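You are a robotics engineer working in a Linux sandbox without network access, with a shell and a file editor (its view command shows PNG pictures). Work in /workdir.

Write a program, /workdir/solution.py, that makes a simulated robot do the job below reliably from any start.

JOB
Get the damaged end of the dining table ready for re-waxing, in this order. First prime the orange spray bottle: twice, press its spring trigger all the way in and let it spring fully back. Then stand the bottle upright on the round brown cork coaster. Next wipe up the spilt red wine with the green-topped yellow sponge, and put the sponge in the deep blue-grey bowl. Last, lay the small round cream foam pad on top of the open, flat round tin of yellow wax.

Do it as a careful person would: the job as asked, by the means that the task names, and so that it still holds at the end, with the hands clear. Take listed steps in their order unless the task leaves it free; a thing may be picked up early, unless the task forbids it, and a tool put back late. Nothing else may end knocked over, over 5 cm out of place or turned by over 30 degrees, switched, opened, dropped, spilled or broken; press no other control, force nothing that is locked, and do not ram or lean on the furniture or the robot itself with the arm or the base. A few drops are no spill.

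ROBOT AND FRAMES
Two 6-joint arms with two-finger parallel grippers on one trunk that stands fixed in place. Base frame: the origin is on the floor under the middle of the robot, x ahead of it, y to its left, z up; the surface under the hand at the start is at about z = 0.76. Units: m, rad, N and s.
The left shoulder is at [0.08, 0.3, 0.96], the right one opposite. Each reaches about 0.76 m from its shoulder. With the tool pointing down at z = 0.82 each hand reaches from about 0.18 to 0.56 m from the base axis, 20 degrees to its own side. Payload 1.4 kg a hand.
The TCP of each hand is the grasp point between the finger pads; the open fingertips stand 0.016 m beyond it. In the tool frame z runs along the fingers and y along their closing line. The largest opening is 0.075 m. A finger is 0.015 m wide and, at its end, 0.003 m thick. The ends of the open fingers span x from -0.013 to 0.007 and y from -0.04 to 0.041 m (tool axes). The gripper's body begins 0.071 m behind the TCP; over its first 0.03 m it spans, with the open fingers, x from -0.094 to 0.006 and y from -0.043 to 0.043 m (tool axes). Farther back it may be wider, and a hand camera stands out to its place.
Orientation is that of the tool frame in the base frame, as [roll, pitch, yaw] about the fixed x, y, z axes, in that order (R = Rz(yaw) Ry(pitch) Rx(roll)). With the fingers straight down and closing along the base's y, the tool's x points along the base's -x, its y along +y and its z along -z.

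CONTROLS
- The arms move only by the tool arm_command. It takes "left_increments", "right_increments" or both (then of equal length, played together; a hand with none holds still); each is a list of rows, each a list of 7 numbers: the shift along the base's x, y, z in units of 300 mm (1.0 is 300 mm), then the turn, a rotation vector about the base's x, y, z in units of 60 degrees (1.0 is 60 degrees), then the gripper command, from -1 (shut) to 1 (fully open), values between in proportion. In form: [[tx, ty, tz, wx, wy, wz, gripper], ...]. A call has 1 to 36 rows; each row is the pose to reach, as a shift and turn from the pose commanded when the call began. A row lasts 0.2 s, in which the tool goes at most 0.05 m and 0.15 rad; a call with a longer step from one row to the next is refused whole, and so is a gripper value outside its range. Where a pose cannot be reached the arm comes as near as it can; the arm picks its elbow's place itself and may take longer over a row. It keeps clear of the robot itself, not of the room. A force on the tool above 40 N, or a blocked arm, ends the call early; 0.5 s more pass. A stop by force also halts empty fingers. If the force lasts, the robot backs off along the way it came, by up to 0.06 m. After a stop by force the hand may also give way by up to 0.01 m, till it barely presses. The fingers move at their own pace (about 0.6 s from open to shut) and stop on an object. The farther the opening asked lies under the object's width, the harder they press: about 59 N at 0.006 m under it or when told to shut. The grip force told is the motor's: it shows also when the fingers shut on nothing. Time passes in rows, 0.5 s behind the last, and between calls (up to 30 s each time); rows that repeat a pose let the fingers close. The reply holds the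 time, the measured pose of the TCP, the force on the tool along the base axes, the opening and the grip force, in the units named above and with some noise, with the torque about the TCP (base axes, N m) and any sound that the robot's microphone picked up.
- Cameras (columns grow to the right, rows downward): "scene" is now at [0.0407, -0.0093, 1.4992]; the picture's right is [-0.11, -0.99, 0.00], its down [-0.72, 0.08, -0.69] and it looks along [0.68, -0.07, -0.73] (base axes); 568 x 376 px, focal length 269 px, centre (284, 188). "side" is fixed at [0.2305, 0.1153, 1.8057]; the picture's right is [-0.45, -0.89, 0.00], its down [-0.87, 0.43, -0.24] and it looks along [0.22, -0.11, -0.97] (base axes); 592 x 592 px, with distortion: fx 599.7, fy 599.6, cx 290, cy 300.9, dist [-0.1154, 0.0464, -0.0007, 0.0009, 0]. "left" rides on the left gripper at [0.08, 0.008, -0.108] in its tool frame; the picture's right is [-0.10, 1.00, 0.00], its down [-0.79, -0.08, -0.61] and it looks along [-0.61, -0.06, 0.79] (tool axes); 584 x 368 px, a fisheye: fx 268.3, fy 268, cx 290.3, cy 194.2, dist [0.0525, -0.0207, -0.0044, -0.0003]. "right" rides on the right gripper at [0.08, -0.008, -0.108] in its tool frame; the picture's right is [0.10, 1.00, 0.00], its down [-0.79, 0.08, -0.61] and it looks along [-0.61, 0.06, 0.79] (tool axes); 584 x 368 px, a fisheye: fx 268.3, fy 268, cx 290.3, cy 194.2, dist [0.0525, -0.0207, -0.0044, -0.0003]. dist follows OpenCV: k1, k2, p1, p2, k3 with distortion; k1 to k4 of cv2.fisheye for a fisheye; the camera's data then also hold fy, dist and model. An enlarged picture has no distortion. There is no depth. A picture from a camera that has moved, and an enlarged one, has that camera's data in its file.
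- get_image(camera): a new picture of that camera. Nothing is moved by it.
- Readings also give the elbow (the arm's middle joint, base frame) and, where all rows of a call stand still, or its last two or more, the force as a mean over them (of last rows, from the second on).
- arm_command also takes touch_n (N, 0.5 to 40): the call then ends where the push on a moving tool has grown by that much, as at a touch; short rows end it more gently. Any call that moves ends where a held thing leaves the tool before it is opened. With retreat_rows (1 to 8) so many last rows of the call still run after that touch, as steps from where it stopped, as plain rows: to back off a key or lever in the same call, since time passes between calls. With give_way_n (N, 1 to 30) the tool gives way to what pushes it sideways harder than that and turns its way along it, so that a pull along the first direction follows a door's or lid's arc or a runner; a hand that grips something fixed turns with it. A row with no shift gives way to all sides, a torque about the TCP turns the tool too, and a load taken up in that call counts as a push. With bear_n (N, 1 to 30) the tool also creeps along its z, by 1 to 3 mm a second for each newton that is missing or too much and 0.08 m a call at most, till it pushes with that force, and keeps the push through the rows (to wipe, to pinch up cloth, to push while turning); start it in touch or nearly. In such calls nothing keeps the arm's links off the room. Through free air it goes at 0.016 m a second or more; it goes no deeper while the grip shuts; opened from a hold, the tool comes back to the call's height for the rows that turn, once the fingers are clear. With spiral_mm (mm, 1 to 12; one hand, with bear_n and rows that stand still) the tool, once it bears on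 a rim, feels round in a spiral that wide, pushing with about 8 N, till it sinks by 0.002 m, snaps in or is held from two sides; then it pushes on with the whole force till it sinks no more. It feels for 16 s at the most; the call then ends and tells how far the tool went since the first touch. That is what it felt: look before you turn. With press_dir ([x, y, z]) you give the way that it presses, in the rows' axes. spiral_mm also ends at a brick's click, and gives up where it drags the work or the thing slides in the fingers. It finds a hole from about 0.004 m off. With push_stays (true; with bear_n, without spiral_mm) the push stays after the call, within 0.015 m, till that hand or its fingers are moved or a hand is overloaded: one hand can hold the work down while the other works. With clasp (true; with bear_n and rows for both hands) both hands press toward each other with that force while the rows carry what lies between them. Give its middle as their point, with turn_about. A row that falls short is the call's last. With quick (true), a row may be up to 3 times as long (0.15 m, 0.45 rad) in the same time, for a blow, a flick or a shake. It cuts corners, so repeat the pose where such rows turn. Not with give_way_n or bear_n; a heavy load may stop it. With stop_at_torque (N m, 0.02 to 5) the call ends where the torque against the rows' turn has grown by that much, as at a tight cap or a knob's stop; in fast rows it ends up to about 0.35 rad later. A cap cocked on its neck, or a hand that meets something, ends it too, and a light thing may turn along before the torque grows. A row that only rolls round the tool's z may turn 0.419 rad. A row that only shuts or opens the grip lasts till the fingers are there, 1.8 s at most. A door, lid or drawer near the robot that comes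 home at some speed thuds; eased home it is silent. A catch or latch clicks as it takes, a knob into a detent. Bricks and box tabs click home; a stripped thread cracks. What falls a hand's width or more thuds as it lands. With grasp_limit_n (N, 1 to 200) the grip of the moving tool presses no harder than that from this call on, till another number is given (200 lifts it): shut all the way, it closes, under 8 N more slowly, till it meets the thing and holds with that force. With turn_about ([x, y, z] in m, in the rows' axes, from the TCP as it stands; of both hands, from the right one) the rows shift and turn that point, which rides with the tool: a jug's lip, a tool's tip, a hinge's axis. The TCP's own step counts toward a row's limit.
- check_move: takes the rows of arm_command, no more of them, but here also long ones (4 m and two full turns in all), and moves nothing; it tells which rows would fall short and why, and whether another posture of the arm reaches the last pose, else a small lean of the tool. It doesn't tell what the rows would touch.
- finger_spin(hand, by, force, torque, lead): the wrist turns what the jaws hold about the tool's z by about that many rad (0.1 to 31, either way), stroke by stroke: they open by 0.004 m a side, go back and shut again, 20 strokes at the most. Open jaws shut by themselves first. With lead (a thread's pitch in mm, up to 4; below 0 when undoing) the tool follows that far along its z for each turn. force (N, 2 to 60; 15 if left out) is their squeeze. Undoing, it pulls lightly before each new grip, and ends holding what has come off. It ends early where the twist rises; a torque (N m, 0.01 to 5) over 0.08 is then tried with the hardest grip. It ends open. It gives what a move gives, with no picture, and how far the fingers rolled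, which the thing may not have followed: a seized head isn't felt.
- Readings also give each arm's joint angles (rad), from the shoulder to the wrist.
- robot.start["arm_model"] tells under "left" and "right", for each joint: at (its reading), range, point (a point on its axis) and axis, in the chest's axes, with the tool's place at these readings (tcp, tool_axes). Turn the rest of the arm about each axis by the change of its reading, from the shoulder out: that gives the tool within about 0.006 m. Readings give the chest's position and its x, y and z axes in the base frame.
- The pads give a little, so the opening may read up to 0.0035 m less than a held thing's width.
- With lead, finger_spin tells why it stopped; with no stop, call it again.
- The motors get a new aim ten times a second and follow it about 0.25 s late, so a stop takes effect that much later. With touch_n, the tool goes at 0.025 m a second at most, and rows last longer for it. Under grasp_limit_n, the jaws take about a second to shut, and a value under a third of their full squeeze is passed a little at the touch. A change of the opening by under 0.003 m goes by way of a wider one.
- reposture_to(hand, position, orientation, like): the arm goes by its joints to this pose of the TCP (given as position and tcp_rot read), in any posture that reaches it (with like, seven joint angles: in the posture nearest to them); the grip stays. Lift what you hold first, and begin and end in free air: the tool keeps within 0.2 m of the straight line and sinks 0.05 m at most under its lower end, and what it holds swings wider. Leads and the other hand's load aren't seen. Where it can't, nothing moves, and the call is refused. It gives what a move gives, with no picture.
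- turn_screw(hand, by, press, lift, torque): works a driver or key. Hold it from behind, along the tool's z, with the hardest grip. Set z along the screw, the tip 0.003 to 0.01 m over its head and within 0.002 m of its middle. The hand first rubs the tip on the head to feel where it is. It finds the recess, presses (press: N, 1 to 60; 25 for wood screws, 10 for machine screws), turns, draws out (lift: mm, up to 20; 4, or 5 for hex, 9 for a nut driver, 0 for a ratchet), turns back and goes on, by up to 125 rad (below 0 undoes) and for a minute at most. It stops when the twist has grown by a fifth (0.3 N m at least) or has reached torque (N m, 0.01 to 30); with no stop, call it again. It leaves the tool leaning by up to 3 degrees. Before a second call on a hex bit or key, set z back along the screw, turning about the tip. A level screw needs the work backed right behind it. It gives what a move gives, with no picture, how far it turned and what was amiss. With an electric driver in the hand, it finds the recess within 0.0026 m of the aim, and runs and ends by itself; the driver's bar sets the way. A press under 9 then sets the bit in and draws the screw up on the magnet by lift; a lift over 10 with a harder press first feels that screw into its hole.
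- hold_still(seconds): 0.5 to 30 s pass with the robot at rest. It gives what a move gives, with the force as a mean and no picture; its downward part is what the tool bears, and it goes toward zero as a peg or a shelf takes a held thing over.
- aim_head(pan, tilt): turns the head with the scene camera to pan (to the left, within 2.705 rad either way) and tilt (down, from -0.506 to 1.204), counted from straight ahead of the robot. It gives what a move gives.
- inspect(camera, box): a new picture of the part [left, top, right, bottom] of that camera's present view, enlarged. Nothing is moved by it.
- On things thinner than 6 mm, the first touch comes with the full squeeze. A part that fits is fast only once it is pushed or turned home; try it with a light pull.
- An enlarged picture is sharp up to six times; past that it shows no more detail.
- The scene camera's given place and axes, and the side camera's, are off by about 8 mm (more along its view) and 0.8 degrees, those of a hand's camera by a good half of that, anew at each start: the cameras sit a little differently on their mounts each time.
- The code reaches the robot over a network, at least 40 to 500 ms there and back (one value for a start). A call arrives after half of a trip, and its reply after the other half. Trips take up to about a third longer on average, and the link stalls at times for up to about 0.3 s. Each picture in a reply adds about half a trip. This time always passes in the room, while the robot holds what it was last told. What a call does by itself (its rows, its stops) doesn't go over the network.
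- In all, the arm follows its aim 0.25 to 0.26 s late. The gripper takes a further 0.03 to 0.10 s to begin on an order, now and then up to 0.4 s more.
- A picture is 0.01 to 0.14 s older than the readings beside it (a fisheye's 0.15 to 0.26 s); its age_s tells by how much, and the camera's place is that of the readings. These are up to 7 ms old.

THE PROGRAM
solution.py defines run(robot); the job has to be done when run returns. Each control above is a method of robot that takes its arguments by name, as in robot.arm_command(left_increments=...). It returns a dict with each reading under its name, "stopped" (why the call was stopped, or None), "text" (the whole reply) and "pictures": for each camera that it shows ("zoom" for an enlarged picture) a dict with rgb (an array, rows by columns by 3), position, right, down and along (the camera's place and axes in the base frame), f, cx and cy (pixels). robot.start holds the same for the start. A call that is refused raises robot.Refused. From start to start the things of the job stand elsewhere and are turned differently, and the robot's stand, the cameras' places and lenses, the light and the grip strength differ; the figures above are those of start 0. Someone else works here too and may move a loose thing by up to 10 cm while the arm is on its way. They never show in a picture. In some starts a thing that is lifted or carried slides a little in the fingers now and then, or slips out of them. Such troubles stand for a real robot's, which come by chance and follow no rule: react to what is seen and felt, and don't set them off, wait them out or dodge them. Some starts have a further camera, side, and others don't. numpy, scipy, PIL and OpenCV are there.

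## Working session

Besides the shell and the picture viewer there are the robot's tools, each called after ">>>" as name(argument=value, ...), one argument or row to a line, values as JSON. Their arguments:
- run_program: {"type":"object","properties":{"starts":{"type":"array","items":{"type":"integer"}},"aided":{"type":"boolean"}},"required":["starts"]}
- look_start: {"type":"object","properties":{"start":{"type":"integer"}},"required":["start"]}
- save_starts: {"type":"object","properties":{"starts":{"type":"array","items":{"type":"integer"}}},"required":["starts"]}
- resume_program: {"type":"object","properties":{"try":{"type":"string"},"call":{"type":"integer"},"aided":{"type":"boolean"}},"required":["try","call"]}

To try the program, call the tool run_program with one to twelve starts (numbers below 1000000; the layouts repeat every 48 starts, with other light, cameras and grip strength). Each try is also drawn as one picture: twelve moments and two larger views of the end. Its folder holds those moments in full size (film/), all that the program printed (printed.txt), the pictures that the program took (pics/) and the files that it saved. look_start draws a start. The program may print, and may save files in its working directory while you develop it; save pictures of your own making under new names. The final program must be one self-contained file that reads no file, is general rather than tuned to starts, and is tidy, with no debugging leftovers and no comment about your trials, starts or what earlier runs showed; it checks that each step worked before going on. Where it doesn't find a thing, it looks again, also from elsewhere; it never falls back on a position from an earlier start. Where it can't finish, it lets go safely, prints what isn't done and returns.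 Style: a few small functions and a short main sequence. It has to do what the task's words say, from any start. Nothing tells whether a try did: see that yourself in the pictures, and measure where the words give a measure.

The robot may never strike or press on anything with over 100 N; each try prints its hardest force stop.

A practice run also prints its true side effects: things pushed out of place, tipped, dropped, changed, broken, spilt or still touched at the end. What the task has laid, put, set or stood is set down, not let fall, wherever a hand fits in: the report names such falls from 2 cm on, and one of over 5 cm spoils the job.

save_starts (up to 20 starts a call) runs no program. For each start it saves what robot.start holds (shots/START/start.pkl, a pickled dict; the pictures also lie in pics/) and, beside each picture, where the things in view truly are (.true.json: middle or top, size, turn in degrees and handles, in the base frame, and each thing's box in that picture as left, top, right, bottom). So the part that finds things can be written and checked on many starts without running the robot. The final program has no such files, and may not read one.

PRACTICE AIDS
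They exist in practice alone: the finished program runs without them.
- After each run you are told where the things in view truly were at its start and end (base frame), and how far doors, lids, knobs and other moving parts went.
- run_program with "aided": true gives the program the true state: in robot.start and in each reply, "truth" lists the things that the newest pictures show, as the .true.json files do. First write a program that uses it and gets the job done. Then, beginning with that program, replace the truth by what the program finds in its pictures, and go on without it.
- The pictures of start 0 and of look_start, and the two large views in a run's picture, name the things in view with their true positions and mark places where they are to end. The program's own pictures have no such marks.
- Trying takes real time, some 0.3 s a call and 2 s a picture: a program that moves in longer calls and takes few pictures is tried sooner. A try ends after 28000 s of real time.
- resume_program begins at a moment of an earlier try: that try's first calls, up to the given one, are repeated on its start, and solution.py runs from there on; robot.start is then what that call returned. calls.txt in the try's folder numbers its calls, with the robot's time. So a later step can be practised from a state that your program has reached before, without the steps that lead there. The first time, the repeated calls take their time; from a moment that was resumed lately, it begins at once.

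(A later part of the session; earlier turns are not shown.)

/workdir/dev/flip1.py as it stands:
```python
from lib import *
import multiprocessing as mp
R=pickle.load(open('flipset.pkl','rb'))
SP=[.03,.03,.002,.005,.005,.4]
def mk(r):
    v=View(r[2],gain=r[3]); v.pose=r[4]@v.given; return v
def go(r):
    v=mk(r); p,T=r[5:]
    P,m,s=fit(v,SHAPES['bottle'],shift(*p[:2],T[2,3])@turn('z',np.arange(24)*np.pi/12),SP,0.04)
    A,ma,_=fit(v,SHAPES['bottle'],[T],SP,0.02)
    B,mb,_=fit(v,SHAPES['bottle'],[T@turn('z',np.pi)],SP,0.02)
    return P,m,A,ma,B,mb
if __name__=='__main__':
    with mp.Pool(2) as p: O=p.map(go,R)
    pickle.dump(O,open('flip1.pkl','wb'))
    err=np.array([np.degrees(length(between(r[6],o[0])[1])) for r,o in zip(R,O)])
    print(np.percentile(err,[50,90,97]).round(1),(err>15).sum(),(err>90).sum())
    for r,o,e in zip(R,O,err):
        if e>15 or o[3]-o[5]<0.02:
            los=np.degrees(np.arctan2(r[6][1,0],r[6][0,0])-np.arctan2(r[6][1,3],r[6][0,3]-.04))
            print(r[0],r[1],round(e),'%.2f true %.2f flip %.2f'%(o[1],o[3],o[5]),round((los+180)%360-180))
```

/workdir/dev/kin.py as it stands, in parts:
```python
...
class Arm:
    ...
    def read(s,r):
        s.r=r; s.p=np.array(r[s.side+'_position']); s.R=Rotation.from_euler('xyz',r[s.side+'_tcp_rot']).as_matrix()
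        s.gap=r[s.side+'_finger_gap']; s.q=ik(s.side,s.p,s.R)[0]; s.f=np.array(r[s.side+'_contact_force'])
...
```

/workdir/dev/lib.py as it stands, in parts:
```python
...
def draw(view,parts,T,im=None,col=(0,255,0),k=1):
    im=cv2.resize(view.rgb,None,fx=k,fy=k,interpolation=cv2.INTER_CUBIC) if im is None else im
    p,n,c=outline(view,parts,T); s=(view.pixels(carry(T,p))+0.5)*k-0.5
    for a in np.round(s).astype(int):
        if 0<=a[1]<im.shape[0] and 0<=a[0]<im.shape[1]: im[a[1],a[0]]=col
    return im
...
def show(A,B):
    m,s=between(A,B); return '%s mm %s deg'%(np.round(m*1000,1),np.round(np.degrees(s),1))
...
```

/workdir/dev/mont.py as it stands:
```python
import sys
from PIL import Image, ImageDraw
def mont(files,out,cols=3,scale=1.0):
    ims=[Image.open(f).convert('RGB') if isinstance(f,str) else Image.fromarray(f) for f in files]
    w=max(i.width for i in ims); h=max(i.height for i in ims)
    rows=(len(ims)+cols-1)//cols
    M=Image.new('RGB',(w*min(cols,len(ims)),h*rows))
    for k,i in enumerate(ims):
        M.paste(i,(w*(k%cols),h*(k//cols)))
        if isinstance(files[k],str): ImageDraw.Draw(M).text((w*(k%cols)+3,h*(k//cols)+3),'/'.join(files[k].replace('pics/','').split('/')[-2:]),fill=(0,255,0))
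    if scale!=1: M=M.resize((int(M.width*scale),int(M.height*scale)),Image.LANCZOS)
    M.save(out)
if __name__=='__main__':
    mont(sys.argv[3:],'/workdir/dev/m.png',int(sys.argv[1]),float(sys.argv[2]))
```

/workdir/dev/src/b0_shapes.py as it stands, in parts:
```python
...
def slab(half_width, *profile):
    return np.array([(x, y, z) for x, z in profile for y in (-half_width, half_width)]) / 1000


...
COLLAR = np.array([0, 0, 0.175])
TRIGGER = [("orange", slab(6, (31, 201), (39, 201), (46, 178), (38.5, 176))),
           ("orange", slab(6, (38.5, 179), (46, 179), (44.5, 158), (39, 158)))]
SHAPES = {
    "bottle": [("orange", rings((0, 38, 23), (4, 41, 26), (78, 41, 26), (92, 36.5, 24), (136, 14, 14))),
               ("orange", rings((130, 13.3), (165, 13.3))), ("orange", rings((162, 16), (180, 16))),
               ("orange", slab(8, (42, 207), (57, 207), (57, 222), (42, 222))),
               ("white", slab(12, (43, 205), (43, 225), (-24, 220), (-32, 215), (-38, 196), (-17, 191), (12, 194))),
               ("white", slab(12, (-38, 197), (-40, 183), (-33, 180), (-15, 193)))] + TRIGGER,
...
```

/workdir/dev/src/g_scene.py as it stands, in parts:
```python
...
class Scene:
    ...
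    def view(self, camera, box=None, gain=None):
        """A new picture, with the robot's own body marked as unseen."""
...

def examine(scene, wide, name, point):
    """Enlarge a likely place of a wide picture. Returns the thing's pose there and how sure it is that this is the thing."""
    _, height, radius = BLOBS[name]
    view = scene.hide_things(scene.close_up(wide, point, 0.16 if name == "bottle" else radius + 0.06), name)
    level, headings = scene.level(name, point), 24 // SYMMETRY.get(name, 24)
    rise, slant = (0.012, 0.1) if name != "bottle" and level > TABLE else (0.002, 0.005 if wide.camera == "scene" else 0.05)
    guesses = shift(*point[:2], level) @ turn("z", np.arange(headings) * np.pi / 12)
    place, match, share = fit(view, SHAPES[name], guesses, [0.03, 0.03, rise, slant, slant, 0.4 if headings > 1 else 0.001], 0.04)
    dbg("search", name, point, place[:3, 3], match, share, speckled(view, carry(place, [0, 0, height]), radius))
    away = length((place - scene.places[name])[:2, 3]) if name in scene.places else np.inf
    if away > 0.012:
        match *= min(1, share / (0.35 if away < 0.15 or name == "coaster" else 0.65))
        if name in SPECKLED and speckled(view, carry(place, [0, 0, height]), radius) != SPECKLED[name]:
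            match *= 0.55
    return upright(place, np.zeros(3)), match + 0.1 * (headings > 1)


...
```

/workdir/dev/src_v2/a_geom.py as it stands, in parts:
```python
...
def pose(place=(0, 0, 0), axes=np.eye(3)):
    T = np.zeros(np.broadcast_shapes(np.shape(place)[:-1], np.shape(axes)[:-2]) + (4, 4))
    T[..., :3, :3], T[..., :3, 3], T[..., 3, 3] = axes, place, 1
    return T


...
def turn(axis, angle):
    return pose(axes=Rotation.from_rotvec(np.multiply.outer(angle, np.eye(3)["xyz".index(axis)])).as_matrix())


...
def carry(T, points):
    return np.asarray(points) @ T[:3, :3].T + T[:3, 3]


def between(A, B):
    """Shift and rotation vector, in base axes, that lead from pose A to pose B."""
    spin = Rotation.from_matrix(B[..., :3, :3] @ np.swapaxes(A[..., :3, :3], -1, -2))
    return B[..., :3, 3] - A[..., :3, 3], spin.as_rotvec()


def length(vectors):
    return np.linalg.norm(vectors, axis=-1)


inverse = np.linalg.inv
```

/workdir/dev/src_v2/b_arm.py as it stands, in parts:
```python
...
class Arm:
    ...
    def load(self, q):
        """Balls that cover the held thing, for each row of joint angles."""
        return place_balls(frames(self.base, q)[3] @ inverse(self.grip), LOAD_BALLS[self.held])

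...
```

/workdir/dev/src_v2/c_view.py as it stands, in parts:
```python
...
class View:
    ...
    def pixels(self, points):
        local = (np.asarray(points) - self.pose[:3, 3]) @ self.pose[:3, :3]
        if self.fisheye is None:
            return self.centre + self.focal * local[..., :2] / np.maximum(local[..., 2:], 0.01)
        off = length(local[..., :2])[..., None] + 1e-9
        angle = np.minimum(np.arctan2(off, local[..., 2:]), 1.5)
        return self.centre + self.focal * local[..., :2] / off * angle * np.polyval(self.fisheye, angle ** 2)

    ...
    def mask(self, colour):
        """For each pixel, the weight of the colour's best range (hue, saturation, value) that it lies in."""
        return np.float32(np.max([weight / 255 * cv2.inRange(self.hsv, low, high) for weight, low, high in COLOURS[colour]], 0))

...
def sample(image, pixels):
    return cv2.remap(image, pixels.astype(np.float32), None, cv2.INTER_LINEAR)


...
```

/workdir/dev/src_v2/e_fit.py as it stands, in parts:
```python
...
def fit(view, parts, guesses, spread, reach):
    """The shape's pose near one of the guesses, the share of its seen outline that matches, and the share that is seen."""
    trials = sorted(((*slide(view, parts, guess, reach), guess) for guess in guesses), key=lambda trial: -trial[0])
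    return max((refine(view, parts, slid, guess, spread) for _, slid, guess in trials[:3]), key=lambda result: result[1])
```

```bash
cd /workdir/dev; cat lib.py | head -30; cat > flip2.py <<'EOF'
from flip1 import *
O=pickle.load(open('flip1.pkl','rb'))
def orange_fit(view, place):
    paint=np.zeros(view.open.shape,np.float32)
    for colour,points in sorted(SHAPES['bottle'],key=lambda part: part[1][:,2].mean()):
        cv2.fillConvexPoly(paint,cv2.convexHull(np.int32(view.pixels(carry(place,points)))),float(colour=='orange'))
    return (paint*(view.mask('orange')-0.45)*view.open).sum(), paint.sum()
def simple(view,place):
    # nozzle and head middles
    return sum((1 if c=='orange' else -1)*sample(view.mask('orange'),view.pixels(carry(place,(p+p.mean(0))/2))[None]).mean() for c,p in SHAPES['bottle'][3:6])
rows=[]
for r,o in zip(R,O):
    v=mk(r); P,m,A,ma,B,mb=o
    los=(np.degrees(np.arctan2(r[6][1,0],r[6][0,0])-np.arctan2(r[6][1,3],r[6][0,3]-.04))+180)%360-180
    a,n=orange_fit(v,A); b,_=orange_fit(v,B)
    rows.append((r[0],r[1],los,ma,mb,a/n,b/n,simple(v,A),simple(v,B),np.degrees(length(between(A,B)[1]))))
pickle.dump(rows,open('flip2.pkl','wb'))
X=np.array([x[2:] for x in rows])
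print('paint wrong',(X[:,3]<X[:,4]).sum(),'simple wrong',(X[:,5]<=X[:,6]).sum(),'outline',(X[:,1]<=X[:,2]).sum())
for x in rows:
    if x[3]-x[4]<0.05 or x[5]-x[6]<0.01 or x[7]-x[8]<0.3: print(x[0],x[1],*np.round(x[2:],3))
EOF
timeout 500 python3 flip2.py | head -70
```

```text
import glob, pickle, sys
for f in sorted(glob.glob('/workdir/dev/src/*.py')): exec(compile(open(f).read(),f,'exec'))
from mont import mont
np.set_printoptions(precision=3,suppress=True,linewidth=180)
def log(run): return pickle.load(open(glob.glob(f'/workdir/runs/{run}/log.pkl')[0],'rb'))
def truths(L):
    T={}
    for _,r in L:
        for t in (r.get('truth',[]) if isinstance(r,dict) else []):
            if 'top' in t and t['name']=='coaster': t['centre']=t['top']
            if 'centre' in t: T.setdefault(t['name'],t)
    return T
def draw(view,parts,T,im=None,col=(0,255,0),k=1):
    im=cv2.resize(view.rgb,None,fx=k,fy=k,interpolation=cv2.INTER_CUBIC) if im is None else im
    p,n,c=outline(view,parts,T); s=(view.pixels(carry(T,p))+0.5)*k-0.5
    for a in np.round(s).astype(int):
        if 0<=a[1]<im.shape[0] and 0<=a[0]<im.shape[1]: im[a[1],a[0]]=col
    return im
def tool_of(st,side): return pose(st[side+'_position'],Rotation.from_euler('xyz',st[side+'_tcp_rot']).as_matrix())
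def show(A,B):
    m,s=between(A,B); return '%s mm %s deg'%(np.round(m*1000,1),np.round(np.degrees(s),1))
NAMES={'bottle':'small spray bottle','sponge':'sponge','bowl':'slop bowl','pad':'round foam wax pad','tin':'furniture wax tin','coaster':'coaster'}
def true_pose(t):
    c=t['centre']
    if 'bottle' in t['name']: return shift(c[0],c[1],t['foot_top_z'][0])@turn('z',np.radians(t['yaw']+180))@shift(x=-0.0085)
    return shift(c[0],c[1],TABLE)
def pics(L,cam): return [r['pictures'][cam] for t,r in L if t!='start' and isinstance(r,dict) and cam in r.get('pictures',{})]
def dbg(*a): pass
def keep(*a): pass
paint wrong 41 simple wrong 89 outline 2
026_start185 70 106.049 0.832 0.639 0.412 0.387 0.529 0.263 169.436
026_start185 114 107.614 0.834 0.621 0.406 0.384 0.432 0.273 168.686
026_start185 120 107.614 0.845 0.609 0.409 0.385 0.536 0.258 168.968
026_start185 151 91.148 0.881 0.573 0.411 0.394 0.49 0.303 173.066
026_start189 30 -132.482 0.681 0.511 0.211 0.216 0.27 0.137 173.174
026_start189 40 -132.482 0.726 0.492 0.226 0.225 0.292 0.157 172.898
026_start189 79 159.854 0.776 0.656 0.288 0.283 0.25 0.122 176.277
026_start189 84 159.854 0.807 0.664 0.29 0.29 0.25 0.29 176.139
026_start189 124 157.158 0.754 0.644 0.284 0.277 0.25 0.15 175.594
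026_start189 130 157.158 0.772 0.66 0.28 0.273 0.25 0.115 175.535
026_start192 30 44.46 0.816 0.462 0.337 0.301 0.188 -0.035 177.997
026_start192 39 44.46 0.715 0.455 0.336 0.308 0.188 0.029 179.933
026_start192 96 51.919 0.753 0.467 0.342 0.311 0.211 0.103 179.243
026_start192 102 51.919 0.756 0.509 0.34 0.307 0.195 0.135 178.605
026_start192 140 4.071 0.781 0.71 0.371 0.353 0.0 0.0 178.566
026_start192 175 -10.162 0.777 0.753 0.351 0.332 0.0 0.0 178.626
026_start192 325 -10.162 0.795 0.775 0.339 0.321 0.0 0.0 178.598
026_start193 29 153.523 0.691 0.528 0.43 0.414 0.339 0.042 176.207
026_start197 30 106.053 0.895 0.568 0.399 0.37 0.379 0.193 172.773
026_start197 39 106.053 0.811 0.598 0.401 0.37 0.352 0.148 172.045
026_start197 113 108.377 0.771 0.576 0.401 0.368 0.378 0.209 172.389
026_start197 119 108.377 0.792 0.591 0.398 0.366 0.375 0.232 171.867
026_start198 29 164.667 0.769 0.592 0.419 0.415 0.273 -0.031 176.807
026_start198 38 164.667 0.783 0.613 0.406 0.404 0.25 -0.019 177.414
027_start222 31 178.826 0.766 0.637 0.351 0.347 0.261 -0.046 179.917
027_start222 40 178.826 0.733 0.581 0.357 0.351 0.29 -0.271 179.804
027_start222 92 169.617 0.828 0.654 0.355 0.355 0.262 0.062 179.033
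027_start222 98 169.617 0.828 0.642 0.356 0.356 0.25 -0.026 179.001
027_start224 30 -63.399 0.766 0.476 0.304 0.309 0.13 0.413 175.87
027_start224 39 -63.399 0.77 0.482 0.301 0.303 0.146 0.375 176.045
027_start224 90 -63.961 0.759 0.474 0.297 0.297 0.151 0.312 176.062
027_start224 96 -63.961 0.77 0.477 0.3 0.301 0.139 0.367 175.799
027_start227 31 153.894 0.7 0.547 0.318 0.303 0.342 0.16 174.724
027_start227 98 155.275 0.747 0.608 0.369 0.356 0.362 0.07 175.261
027_start233 70 106.049 0.764 0.531 0.325 0.296 0.255 0.148 169.678
027_start233 116 106.796 0.775 0.558 0.325 0.298 0.253 0.177 169.917
027_start233 122 106.796 0.781 0.533 0.328 0.298 0.256 0.135 170.297
027_start236 31 -148.573 0.79 0.589 0.339 0.318 0.367 0.115 173.47
027_start241 29 153.523 0.778 0.523 0.379 0.36 0.304 0.025 176.616
027_start241 39 153.523 0.723 0.509 0.416 0.382 0.433 0.291 175.027
027_start241 97 160.942 0.747 0.582 0.4 0.373 0.379 0.08 175.911
029_start250 30 -77.145 0.769 0.452 0.27 0.274 0.125 0.454 174.716
029_start250 47 -77.145 0.837 0.487 0.298 0.299 0.125 0.325 175.272
029_start250 113 -77.151 0.835 0.474 0.304 0.31 0.126 0.383 175.0
029_start250 119 -77.151 0.829 0.462 0.299 0.305 0.125 0.354 175.286
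029_start250 166 -83.635 0.861 0.506 0.297 0.288 0.164 0.312 174.459
029_start250 172 -83.635 0.869 0.513 0.291 0.282 0.195 0.317 174.83
029_start251 31 -33.051 0.633 0.408 0.328 0.313 0.0 0.109 179.651
029_start251 47 -33.051 0.68 0.439 0.368 0.328 0.125 0.0 176.356
029_start251 73 -48.341 0.705 0.427 0.353 0.321 0.25 0.104 179.79
029_start251 119 -52.388 0.736 0.492 0.345 0.314 0.249 0.121 179.393
029_start251 125 -52.388 0.727 0.458 0.347 0.316 0.264 0.118 179.405
029_start251 167 -58.103 0.767 0.496 0.319 0.297 0.193 0.125 175.106
029_start251 319 -58.103 0.773 0.484 0.318 0.295 0.204 0.125 175.491
029_start252 30 -76.661 0.896 0.574 0.307 0.294 0.457 0.195 178.659
029_start252 46 -76.661 0.851 0.513 0.303 0.29 0.365 0.263 179.059
029_start252 115 -83.507 0.88 0.53 0.296 0.281 0.453 0.279 176.965
029_start252 138 -83.507 0.886 0.544 0.298 0.285 0.423 0.268 177.104
029_start252 181 -35.797 0.609 0.445 0.338 0.318 0.01 -0.004 175.545
029_start252 182 -35.797 0.62 0.453 0.342 0.321 0.029 0.01 175.398
029_start253 32 -149.586 0.763 0.588 0.274 0.267 0.316 0.0 173.709
029_start253 41 -149.586 0.734 0.51 0.247 0.244 0.312 -0.08 173.666
029_start253 86 -156.58 0.729 0.491 0.269 0.263 0.328 -0.002 175.188
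029_start253 89 -156.58 0.754 0.497 0.265 0.262 0.312 0.044 174.856
029_start253 117 169.578 0.843 0.653 0.286 0.291 0.25 0.047 179.525
029_start253 122 169.578 0.832 0.662 0.293 0.294 0.25 0.058 178.99
029_start253 162 168.199 0.866 0.658 0.286 0.294 0.25 0.113 178.662
029_start253 168 168.199 0.836 0.689 0.289 0.295 0.25 0.096 178.62
029_start254 30 -111.891 0.811 0.573 0.253 0.23 0.383 0.293 171.809
```

```bash
cd /workdir/dev; cat mont.py; cat > flip3.py <<'EOF'
from flip1 import *
O=pickle.load(open('flip1.pkl','rb')); rows=pickle.load(open('flip2.pkl','rb'))
idx=sorted(range(len(R)),key=lambda i: O[i][3]-O[i][5])[:16]
for i in idx: print(i,rows[i][:2],np.round(rows[i][2:],3))
ims=[]
for i in idx[:8:2]+[j for j,x in enumerate(rows) if abs(x[2])>175][:1]:
    v=mk(R[i]); 
    for T in (O[i][2],O[i][4]):
        im=draw(v,SHAPES['bottle'],T,k=1); c=v.pixels(carry(T,[0,0,0.13])).astype(int)
        ims.append(cv2.resize(cv2.getRectSubPix(im,(160,300),(int(c[0]),int(c[1]))),None,fx=1.6,fy=1.6,interpolation=cv2.INTER_NEAREST))
im=np.vstack([np.hstack(ims[0::2]),np.hstack(ims[1::2])])
cv2.imwrite('m.png',im[...,::-1])
EOF
python3 flip3.py
```

```text
import sys
from PIL import Image, ImageDraw
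def mont(files,out,cols=3,scale=1.0):
    ims=[Image.open(f).convert('RGB') if isinstance(f,str) else Image.fromarray(f) for f in files]
    w=max(i.width for i in ims); h=max(i.height for i in ims)
    rows=(len(ims)+cols-1)//cols
    M=Image.new('RGB',(w*min(cols,len(ims)),h*rows))
    for k,i in enumerate(ims):
        M.paste(i,(w*(k%cols),h*(k//cols)))
        if isinstance(files[k],str): ImageDraw.Draw(M).text((w*(k%cols)+3,h*(k//cols)+3),'/'.join(files[k].replace('pics/','').split('/')[-2:]),fill=(0,255,0))
    if scale!=1: M=M.resize((int(M.width*scale),int(M.height*scale)),Image.LANCZOS)
    M.save(out)
if __name__=='__main__':
    mont(sys.argv[3:],'/workdir/dev/m.png',int(sys.argv[1]),float(sys.argv[2]))
351 ('042_start324', 52) [  3.758   0.667   0.675   0.377   0.366   0.      0.    179.06 ]
352 ('042_start324', 56) [  3.758   0.694   0.698   0.383   0.371   0.      0.    179.178]
355 ('042_start324', 124) [  6.512   0.682   0.672   0.381   0.369   0.      0.    178.186]
349 ('042_start324', 38) [  3.758   0.716   0.703   0.38    0.371   0.      0.    179.086]
348 ('042_start324', 29) [  3.758   0.728   0.708   0.38    0.363   0.      0.    179.722]
19 ('026_start192', 325) [-10.162   0.795   0.775   0.339   0.321   0.      0.    178.598]
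350 ('042_start324', 43) [  3.758   0.73    0.708   0.395   0.381   0.042   0.    178.736]
18 ('026_start192', 175) [-10.162   0.777   0.753   0.351   0.332   0.      0.    178.626]
356 ('042_start324', 130) [  6.512   0.711   0.684   0.381   0.369   0.      0.    177.991]
353 ('042_start324', 82) [  6.659   0.732   0.697   0.38    0.37    0.      0.    178.334]
354 ('042_start324', 87) [  6.659   0.695   0.652   0.401   0.39    0.      0.    178.108]
17 ('026_start192', 140) [  4.071   0.781   0.71    0.371   0.353   0.      0.    178.566]
109 ('029_start254', 158) [-64.85    0.381   0.298   0.189   0.198   0.125   0.345 176.962]
316 ('040_start307', 121) [153.274   0.721   0.637   0.36    0.309   0.416  -0.523 174.554]
108 ('029_start254', 157) [-64.85    0.378   0.291   0.189   0.202   0.125   0.33  176.701]
340 ('042_start316', 119) [153.79    0.701   0.612   0.376   0.332   0.471  -0.282 174.098]
```

View /workdir/dev/m.png

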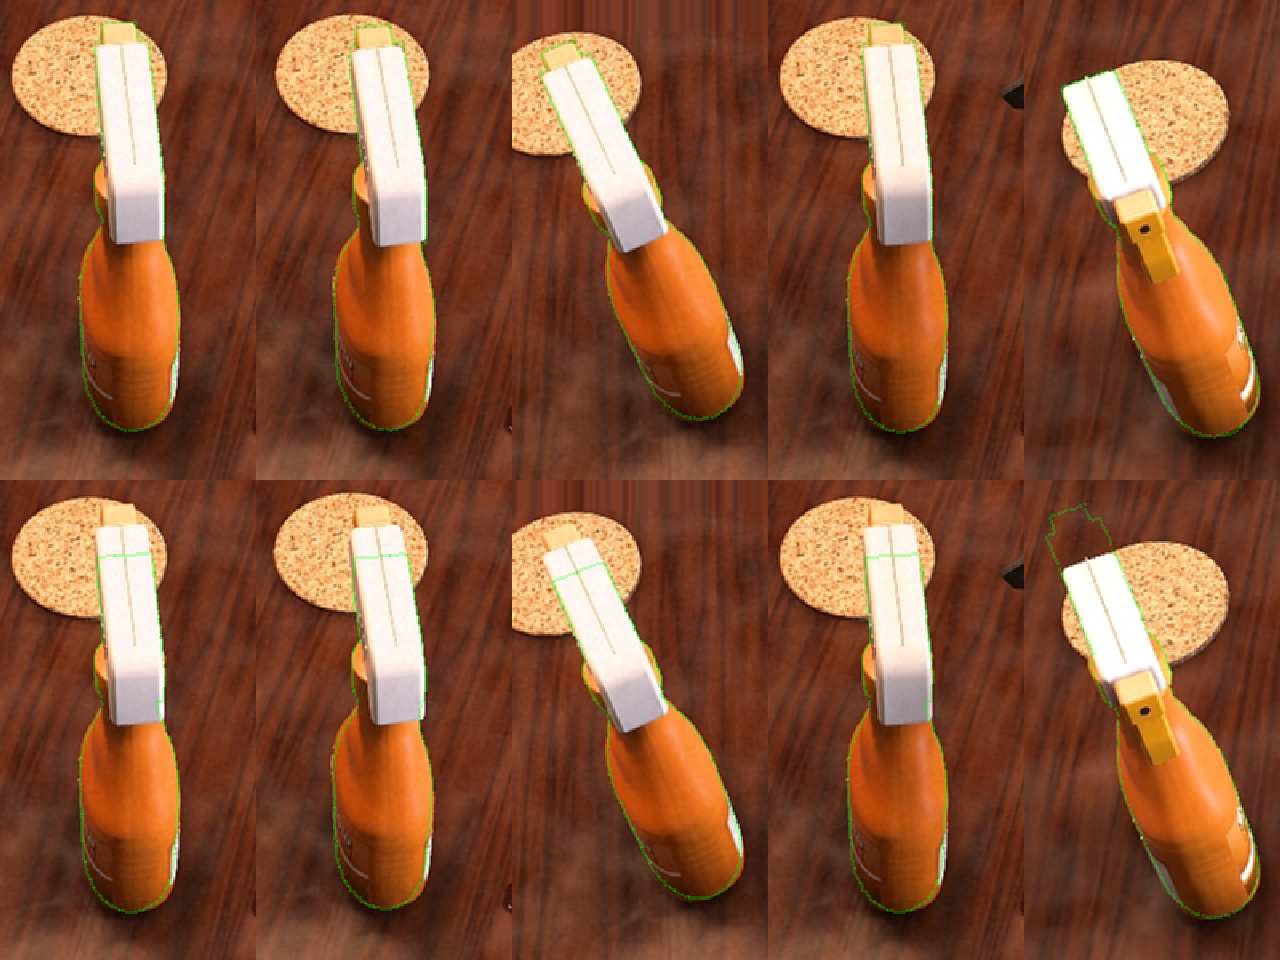

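```bash
cd /workdir/dev; cat > flip4.py <<'EOF'
from flip1 import *
O=pickle.load(open('flip1.pkl','rb')); rows=pickle.load(open('flip2.pkl','rb'))
NOZ=slab(4,(57,209),(57,214),(57,219))
def back(view,place):
    towards=place[:2,0]@(view.pose[:2,3]-place[:2,3])/length(view.pose[:2,3]-place[:2,3])
    return towards, sample(view.mask('white'),view.pixels(carry(place,NOZ))[None]).mean(), sample(view.mask('orange'),view.pixels(carry(place,NOZ))[None]).mean()
X=[]
for r,o,x in zip(R,O,rows):
    v=mk(r); X.append((*back(v,o[2]),*back(v,o[4]),*back(v,o[0]),np.degrees(length(between(r[6],o[0])[1]))))
X=np.array(X)
a=X[X[:,0]>0.85]; print(len(a),'true, facing: white',np.sort(a[:,1])[-8:],'orange',np.sort(a[:,2])[:8])
b=X[X[:,3]>0.85]; print(len(b),'flipped, facing:'); print(b[:,3:])
EOF
python3 flip4.py
```

```text
126 true, facing: white [0.    0.    0.    0.    0.    0.    0.    0.001] orange [0.5   0.5   0.5   0.5   0.648 0.674 0.736 0.826]
43 flipped, facing:
[[  0.994   1.      0.     -0.991   1.      0.      0.177]
 [  0.996   1.      0.     -0.993   1.      0.      0.61 ]
 [  0.996   1.      0.     -0.993   1.      0.      0.635]
 [  0.914   0.667   0.068  -0.883   0.135   0.478   0.362]
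 [  0.959   1.      0.     -0.936   1.      0.      0.165]
 [  0.956   1.      0.     -0.935   1.      0.      0.194]
 [  0.89    0.167   0.417  -0.863   0.833   0.083   0.275]
 [  0.912   0.193   0.404  -0.887   0.839   0.071   0.77 ]
 [  0.913   0.205   0.349  -0.887   0.854   0.062   0.728]
 [  0.988   1.      0.     -0.982   1.      0.      0.205]
 [  0.988   1.      0.     -0.982   1.      0.      0.22 ]
 [  0.884   0.5     0.25   -0.868   0.167   0.56    0.543]
 [  0.876   0.5     0.25   -0.869   0.167   0.435   0.52 ]
 [  0.881   0.5     0.25   -0.868   0.235   0.461   0.548]
 [  0.88    0.5     0.25   -0.869   0.167   0.517   0.506]
 [  0.856   0.5     0.25   -0.854   0.167   0.56    0.312]
 [  0.86    0.5     0.25   -0.855   0.179   0.487   0.326]
 [  0.935   0.333   0.349  -0.912   0.      0.185   0.344]
 [  0.937   0.385   0.288  -0.912   0.      0.578   0.236]
 [  0.863   0.5     0.25   -0.878   0.167   0.294   0.475]
 [  0.867   0.5     0.25   -0.878   0.167   0.284   0.368]
 [  0.859   0.333   0.333  -0.828   0.      0.337   0.256]
 [  0.888   0.5     0.175  -0.884   0.5     0.094   1.168]
 [  0.889   0.5     0.193  -0.873   0.289   0.241   0.45 ]
 [  0.853   0.5     0.245  -0.864   0.257   0.333   0.591]
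 [  0.854   0.5     0.25   -0.864   0.401   0.294   0.457]
 [  0.936   0.      0.75   -0.92    1.      0.      0.761]
 [  0.91    0.      0.602  -0.889   0.833   0.057   0.734]
 [  0.922   0.      0.703  -0.901   0.833   0.054   0.206]
 [  0.925   0.      0.738  -0.906   0.838   0.057   0.193]
 [  0.887   0.5     0.25   -0.876   0.667   0.25    0.169]
 [  0.889   0.441   0.25   -0.876   0.667   0.265   0.17 ]
 [  1.      0.775   0.059   1.      0.781   0.057 179.119]
 [  0.997   0.818   0.091   0.997   0.938   0.031 178.591]
 [  0.998   0.698   0.137  -0.996   0.214   0.053   1.227]
 [  0.998   0.777   0.081   0.997   0.771   0.096 178.51 ]
 [  0.997   0.799   0.068   0.997   0.875   0.051 178.497]
 [  0.993   0.745   0.128  -0.988   0.967   0.      0.385]
 [  0.994   0.693   0.21   -0.989   0.429   0.005   0.568]
 [  0.992   0.76    0.12   -0.986   0.49    0.      0.174]
 [  0.993   0.667   0.163  -0.987   0.978   0.      0.067]
 [  0.974   1.      0.     -0.959   1.      0.      0.147]
 [  0.973   1.      0.     -0.959   1.      0.      0.146]]
```

```bash
cd /workdir/dev; cat ed.py final.py; rm -rf src_v3; cp -r src src_v3; python3 - <<'EOF'
p='src/g_scene.py'; s=open(p).read()
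if 'def back_to_front' not in s:
    s=s.replace('''def examine(scene, wide, name, point):''','''def back_to_front(view, place):
    """Seen end-on, the bottle's outline fits both ways round: tells whether white shows where the nozzle should face the camera."""
    x, y, _ = carry(inverse(place), view.pose[:3, 3])
    return x > 2 * abs(y) and sample(view.mask("white"), view.pixels(carry(place, NOZZLE_FACE))[None]).mean() > 0.4


def examine(scene, wide, name, point):''')
    old='''    place, match, share = fit(view, SHAPES[name], guesses, [0.03, 0.03, rise, slant, slant, 0.4 if headings > 1 else 0.001], 0.04)
'''
    assert old in s
    s=s.replace(old,'''    spread = [0.03, 0.03, rise, slant, slant, 0.4 if headings > 1 else 0.001]
    place, match, share = fit(view, SHAPES[name], guesses, spread, 0.04)
    if name == "bottle" and back_to_front(view, place):
        place, match, share = fit(view, SHAPES[name], [place @ turn("z", np.pi)], spread, 0.02)
''')
    open(p,'w').write(s)
    p='src/b0_shapes.py'; s=open(p).read()
    s=s.replace('TRIGGER = [','NOZZLE_FACE = slab(4, (57, 209), (57, 214), (57, 219))\nTRIGGER = [',1)
    open(p,'w').write(s)
EOF
diff -r src_v3 src
cat > flip5.py <<'EOF'
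from flip1 import *
O=pickle.load(open('flip1.pkl','rb')); E=[]
for r,o in zip(R,O):
    v=mk(r); P,m=o[:2]
    if back_to_front(v,P):
        P,m,_=fit(v,SHAPES['bottle'],[P@turn('z',np.pi)],SP,0.02); print(r[0],r[1],'turned',round(m,2),show(r[6],P))
    E.append(np.degrees(length(between(r[6],P)[1])))
print(len(E),np.sort(E)[-6:])
EOF
python3 flip5.py
```

```text
import glob
def sub(a,b,n=1):
    hits=[f for f in glob.glob('/workdir/dev/src/*.py') if a in open(f).read()]
    assert len(hits)==1,(len(hits),a)
    s=open(hits[0]).read(); assert n==0 or s.count(a)==n,(s.count(a),a)
    open(hits[0],'w').write(s.replace(a,b))
def func(name,new):
    """replace a top-level def or a method"""
    import re
    hits=[(f,m) for f in glob.glob('/workdir/dev/src/*.py') for m in re.finditer(r'^( *)def %s\('%name,open(f).read(),re.M)]
    assert len(hits)==1,(len(hits),name)
    f,m=hits[0]; s=open(f).read(); ind=len(m.group(1))
    e=re.search(r'\n+(?=^ {0,%d}\S)|\n*\Z'%ind,s[m.end():],re.M)
    open(f,'w').write(s[:m.start()]+new.strip('\n')+s[m.end()+e.start():] if new else s[:m.start()]+s[m.end()+e.end():])
import glob,re,ast,builtins
s=''.join(open(f).read() for f in sorted(glob.glob('/workdir/dev/src/*.py')))
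s=re.sub(r'^ *(dbg|keep|peek)\(.*\n','',s,flags=re.M)
s=s.replace('seen, match, share = fit(view, SHAPES[name], guesses','seen, match, _ = fit(view, SHAPES[name], guesses')
s=re.sub(r'\n{4,}','\n\n\n',s).rstrip()+'\n'
t=ast.parse(s)
names=[n.id for n in ast.walk(t) if isinstance(n,ast.Name) and isinstance(n.ctx,ast.Load)]+[n.attr for n in ast.walk(t) if isinstance(n,ast.Attribute) and isinstance(n.ctx,ast.Load)]
for n in ast.walk(t):
    if isinstance(n,(ast.FunctionDef,ast.ClassDef)):
        if n.name not in names and n.name not in('run','__init__'): print('unused def',n.name)
    if isinstance(n,ast.FunctionDef):
        ld={x.id for x in ast.walk(n) if isinstance(x,ast.Name) and isinstance(x.ctx,ast.Load)}
        st={x.id for x in ast.walk(n) if isinstance(x,ast.Name) and isinstance(x.ctx,ast.Store)}|{a.arg for a in n.args.args}
        if st-ld-{'_','self'}: print('unused in',n.name,st-ld-{'_'})
for n in t.body:
    if isinstance(n,ast.Assign):
        for x in ast.walk(n.targets[0]):
            if isinstance(x,ast.Name) and x.id not in names: print('unused const',x.id)
open('/workdir/solution.py','w').write(s); print(len(s.split('\n')),'lines; longest',max(map(len,s.split('\n'))))
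diff -r src_v3/b0_shapes.py src/b0_shapes.py
31a32
> NOZZLE_FACE = slab(4, (57, 209), (57, 214), (57, 219))
diff -r src_v3/g_scene.py src/g_scene.py
114a115,120
> def back_to_front(view, place):
>     """Seen end-on, the bottle's outline fits both ways round: tells whether white shows where the nozzle should face the camera."""
>     x, y, _ = carry(inverse(place), view.pose[:3, 3])
>     return x > 2 * abs(y) and sample(view.mask("white"), view.pixels(carry(place, NOZZLE_FACE))[None]).mean() > 0.4
> 
> 
122c128,131
<     place, match, share = fit(view, SHAPES[name], guesses, [0.03, 0.03, rise, slant, slant, 0.4 if headings > 1 else 0.001], 0.04)
---
>     spread = [0.03, 0.03, rise, slant, slant, 0.4 if headings > 1 else 0.001]
>     place, match, share = fit(view, SHAPES[name], guesses, spread, 0.04)
>     if name == "bottle" and back_to_front(view, place):
>         place, match, share = fit(view, SHAPES[name], [place @ turn("z", np.pi)], spread, 0.02)
042_start324 29 turned 0.72 [-0.   1.   0.7] mm [ 0.1  0.1 -0.6] deg
042_start324 38 turned 0.71 [-0.5  0.9  0.5] mm [ 0.1  0.1 -1.2] deg
042_start324 52 turned 0.66 [-0.4  0.9  0.5] mm [ 0.1  0.1 -1.3] deg
042_start324 56 turned 0.7 [0.  1.  0.2] mm [ 0.1  0.1 -1.2] deg
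359 [1.934 2.014 2.049 2.059 2.322 2.469]
```

```bash
cd /workdir/dev && python3 final.py && cp ../solution.py final_v4.py && diff final_v3.py final_v4.py | head -30; python3 -c "import ast;ast.parse(open('/workdir/solution.py').read())" && ls ../runs | tail -3
```

```text
1306 lines; longest 151
89a90
> NOZZLE_FACE = slab(4, (57, 209), (57, 214), (57, 219))
698a700,705
> def back_to_front(view, place):
>     """Seen end-on, the bottle's outline fits both ways round: tells whether white shows where the nozzle should face the camera."""
>     x, y, _ = carry(inverse(place), view.pose[:3, 3])
>     return x > 2 * abs(y) and sample(view.mask("white"), view.pixels(carry(place, NOZZLE_FACE))[None]).mean() > 0.4
> 
> 
706c713,716
<     place, match, share = fit(view, SHAPES[name], guesses, [0.03, 0.03, rise, slant, slant, 0.4 if headings > 1 else 0.001], 0.04)
---
>     spread = [0.03, 0.03, rise, slant, slant, 0.4 if headings > 1 else 0.001]
>     place, match, share = fit(view, SHAPES[name], guesses, spread, 0.04)
>     if name == "bottle" and back_to_front(view, place):
>         place, match, share = fit(view, SHAPES[name], [place @ turn("z", np.pi)], spread, 0.02)
042_start316
042_start318
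042_start324
```

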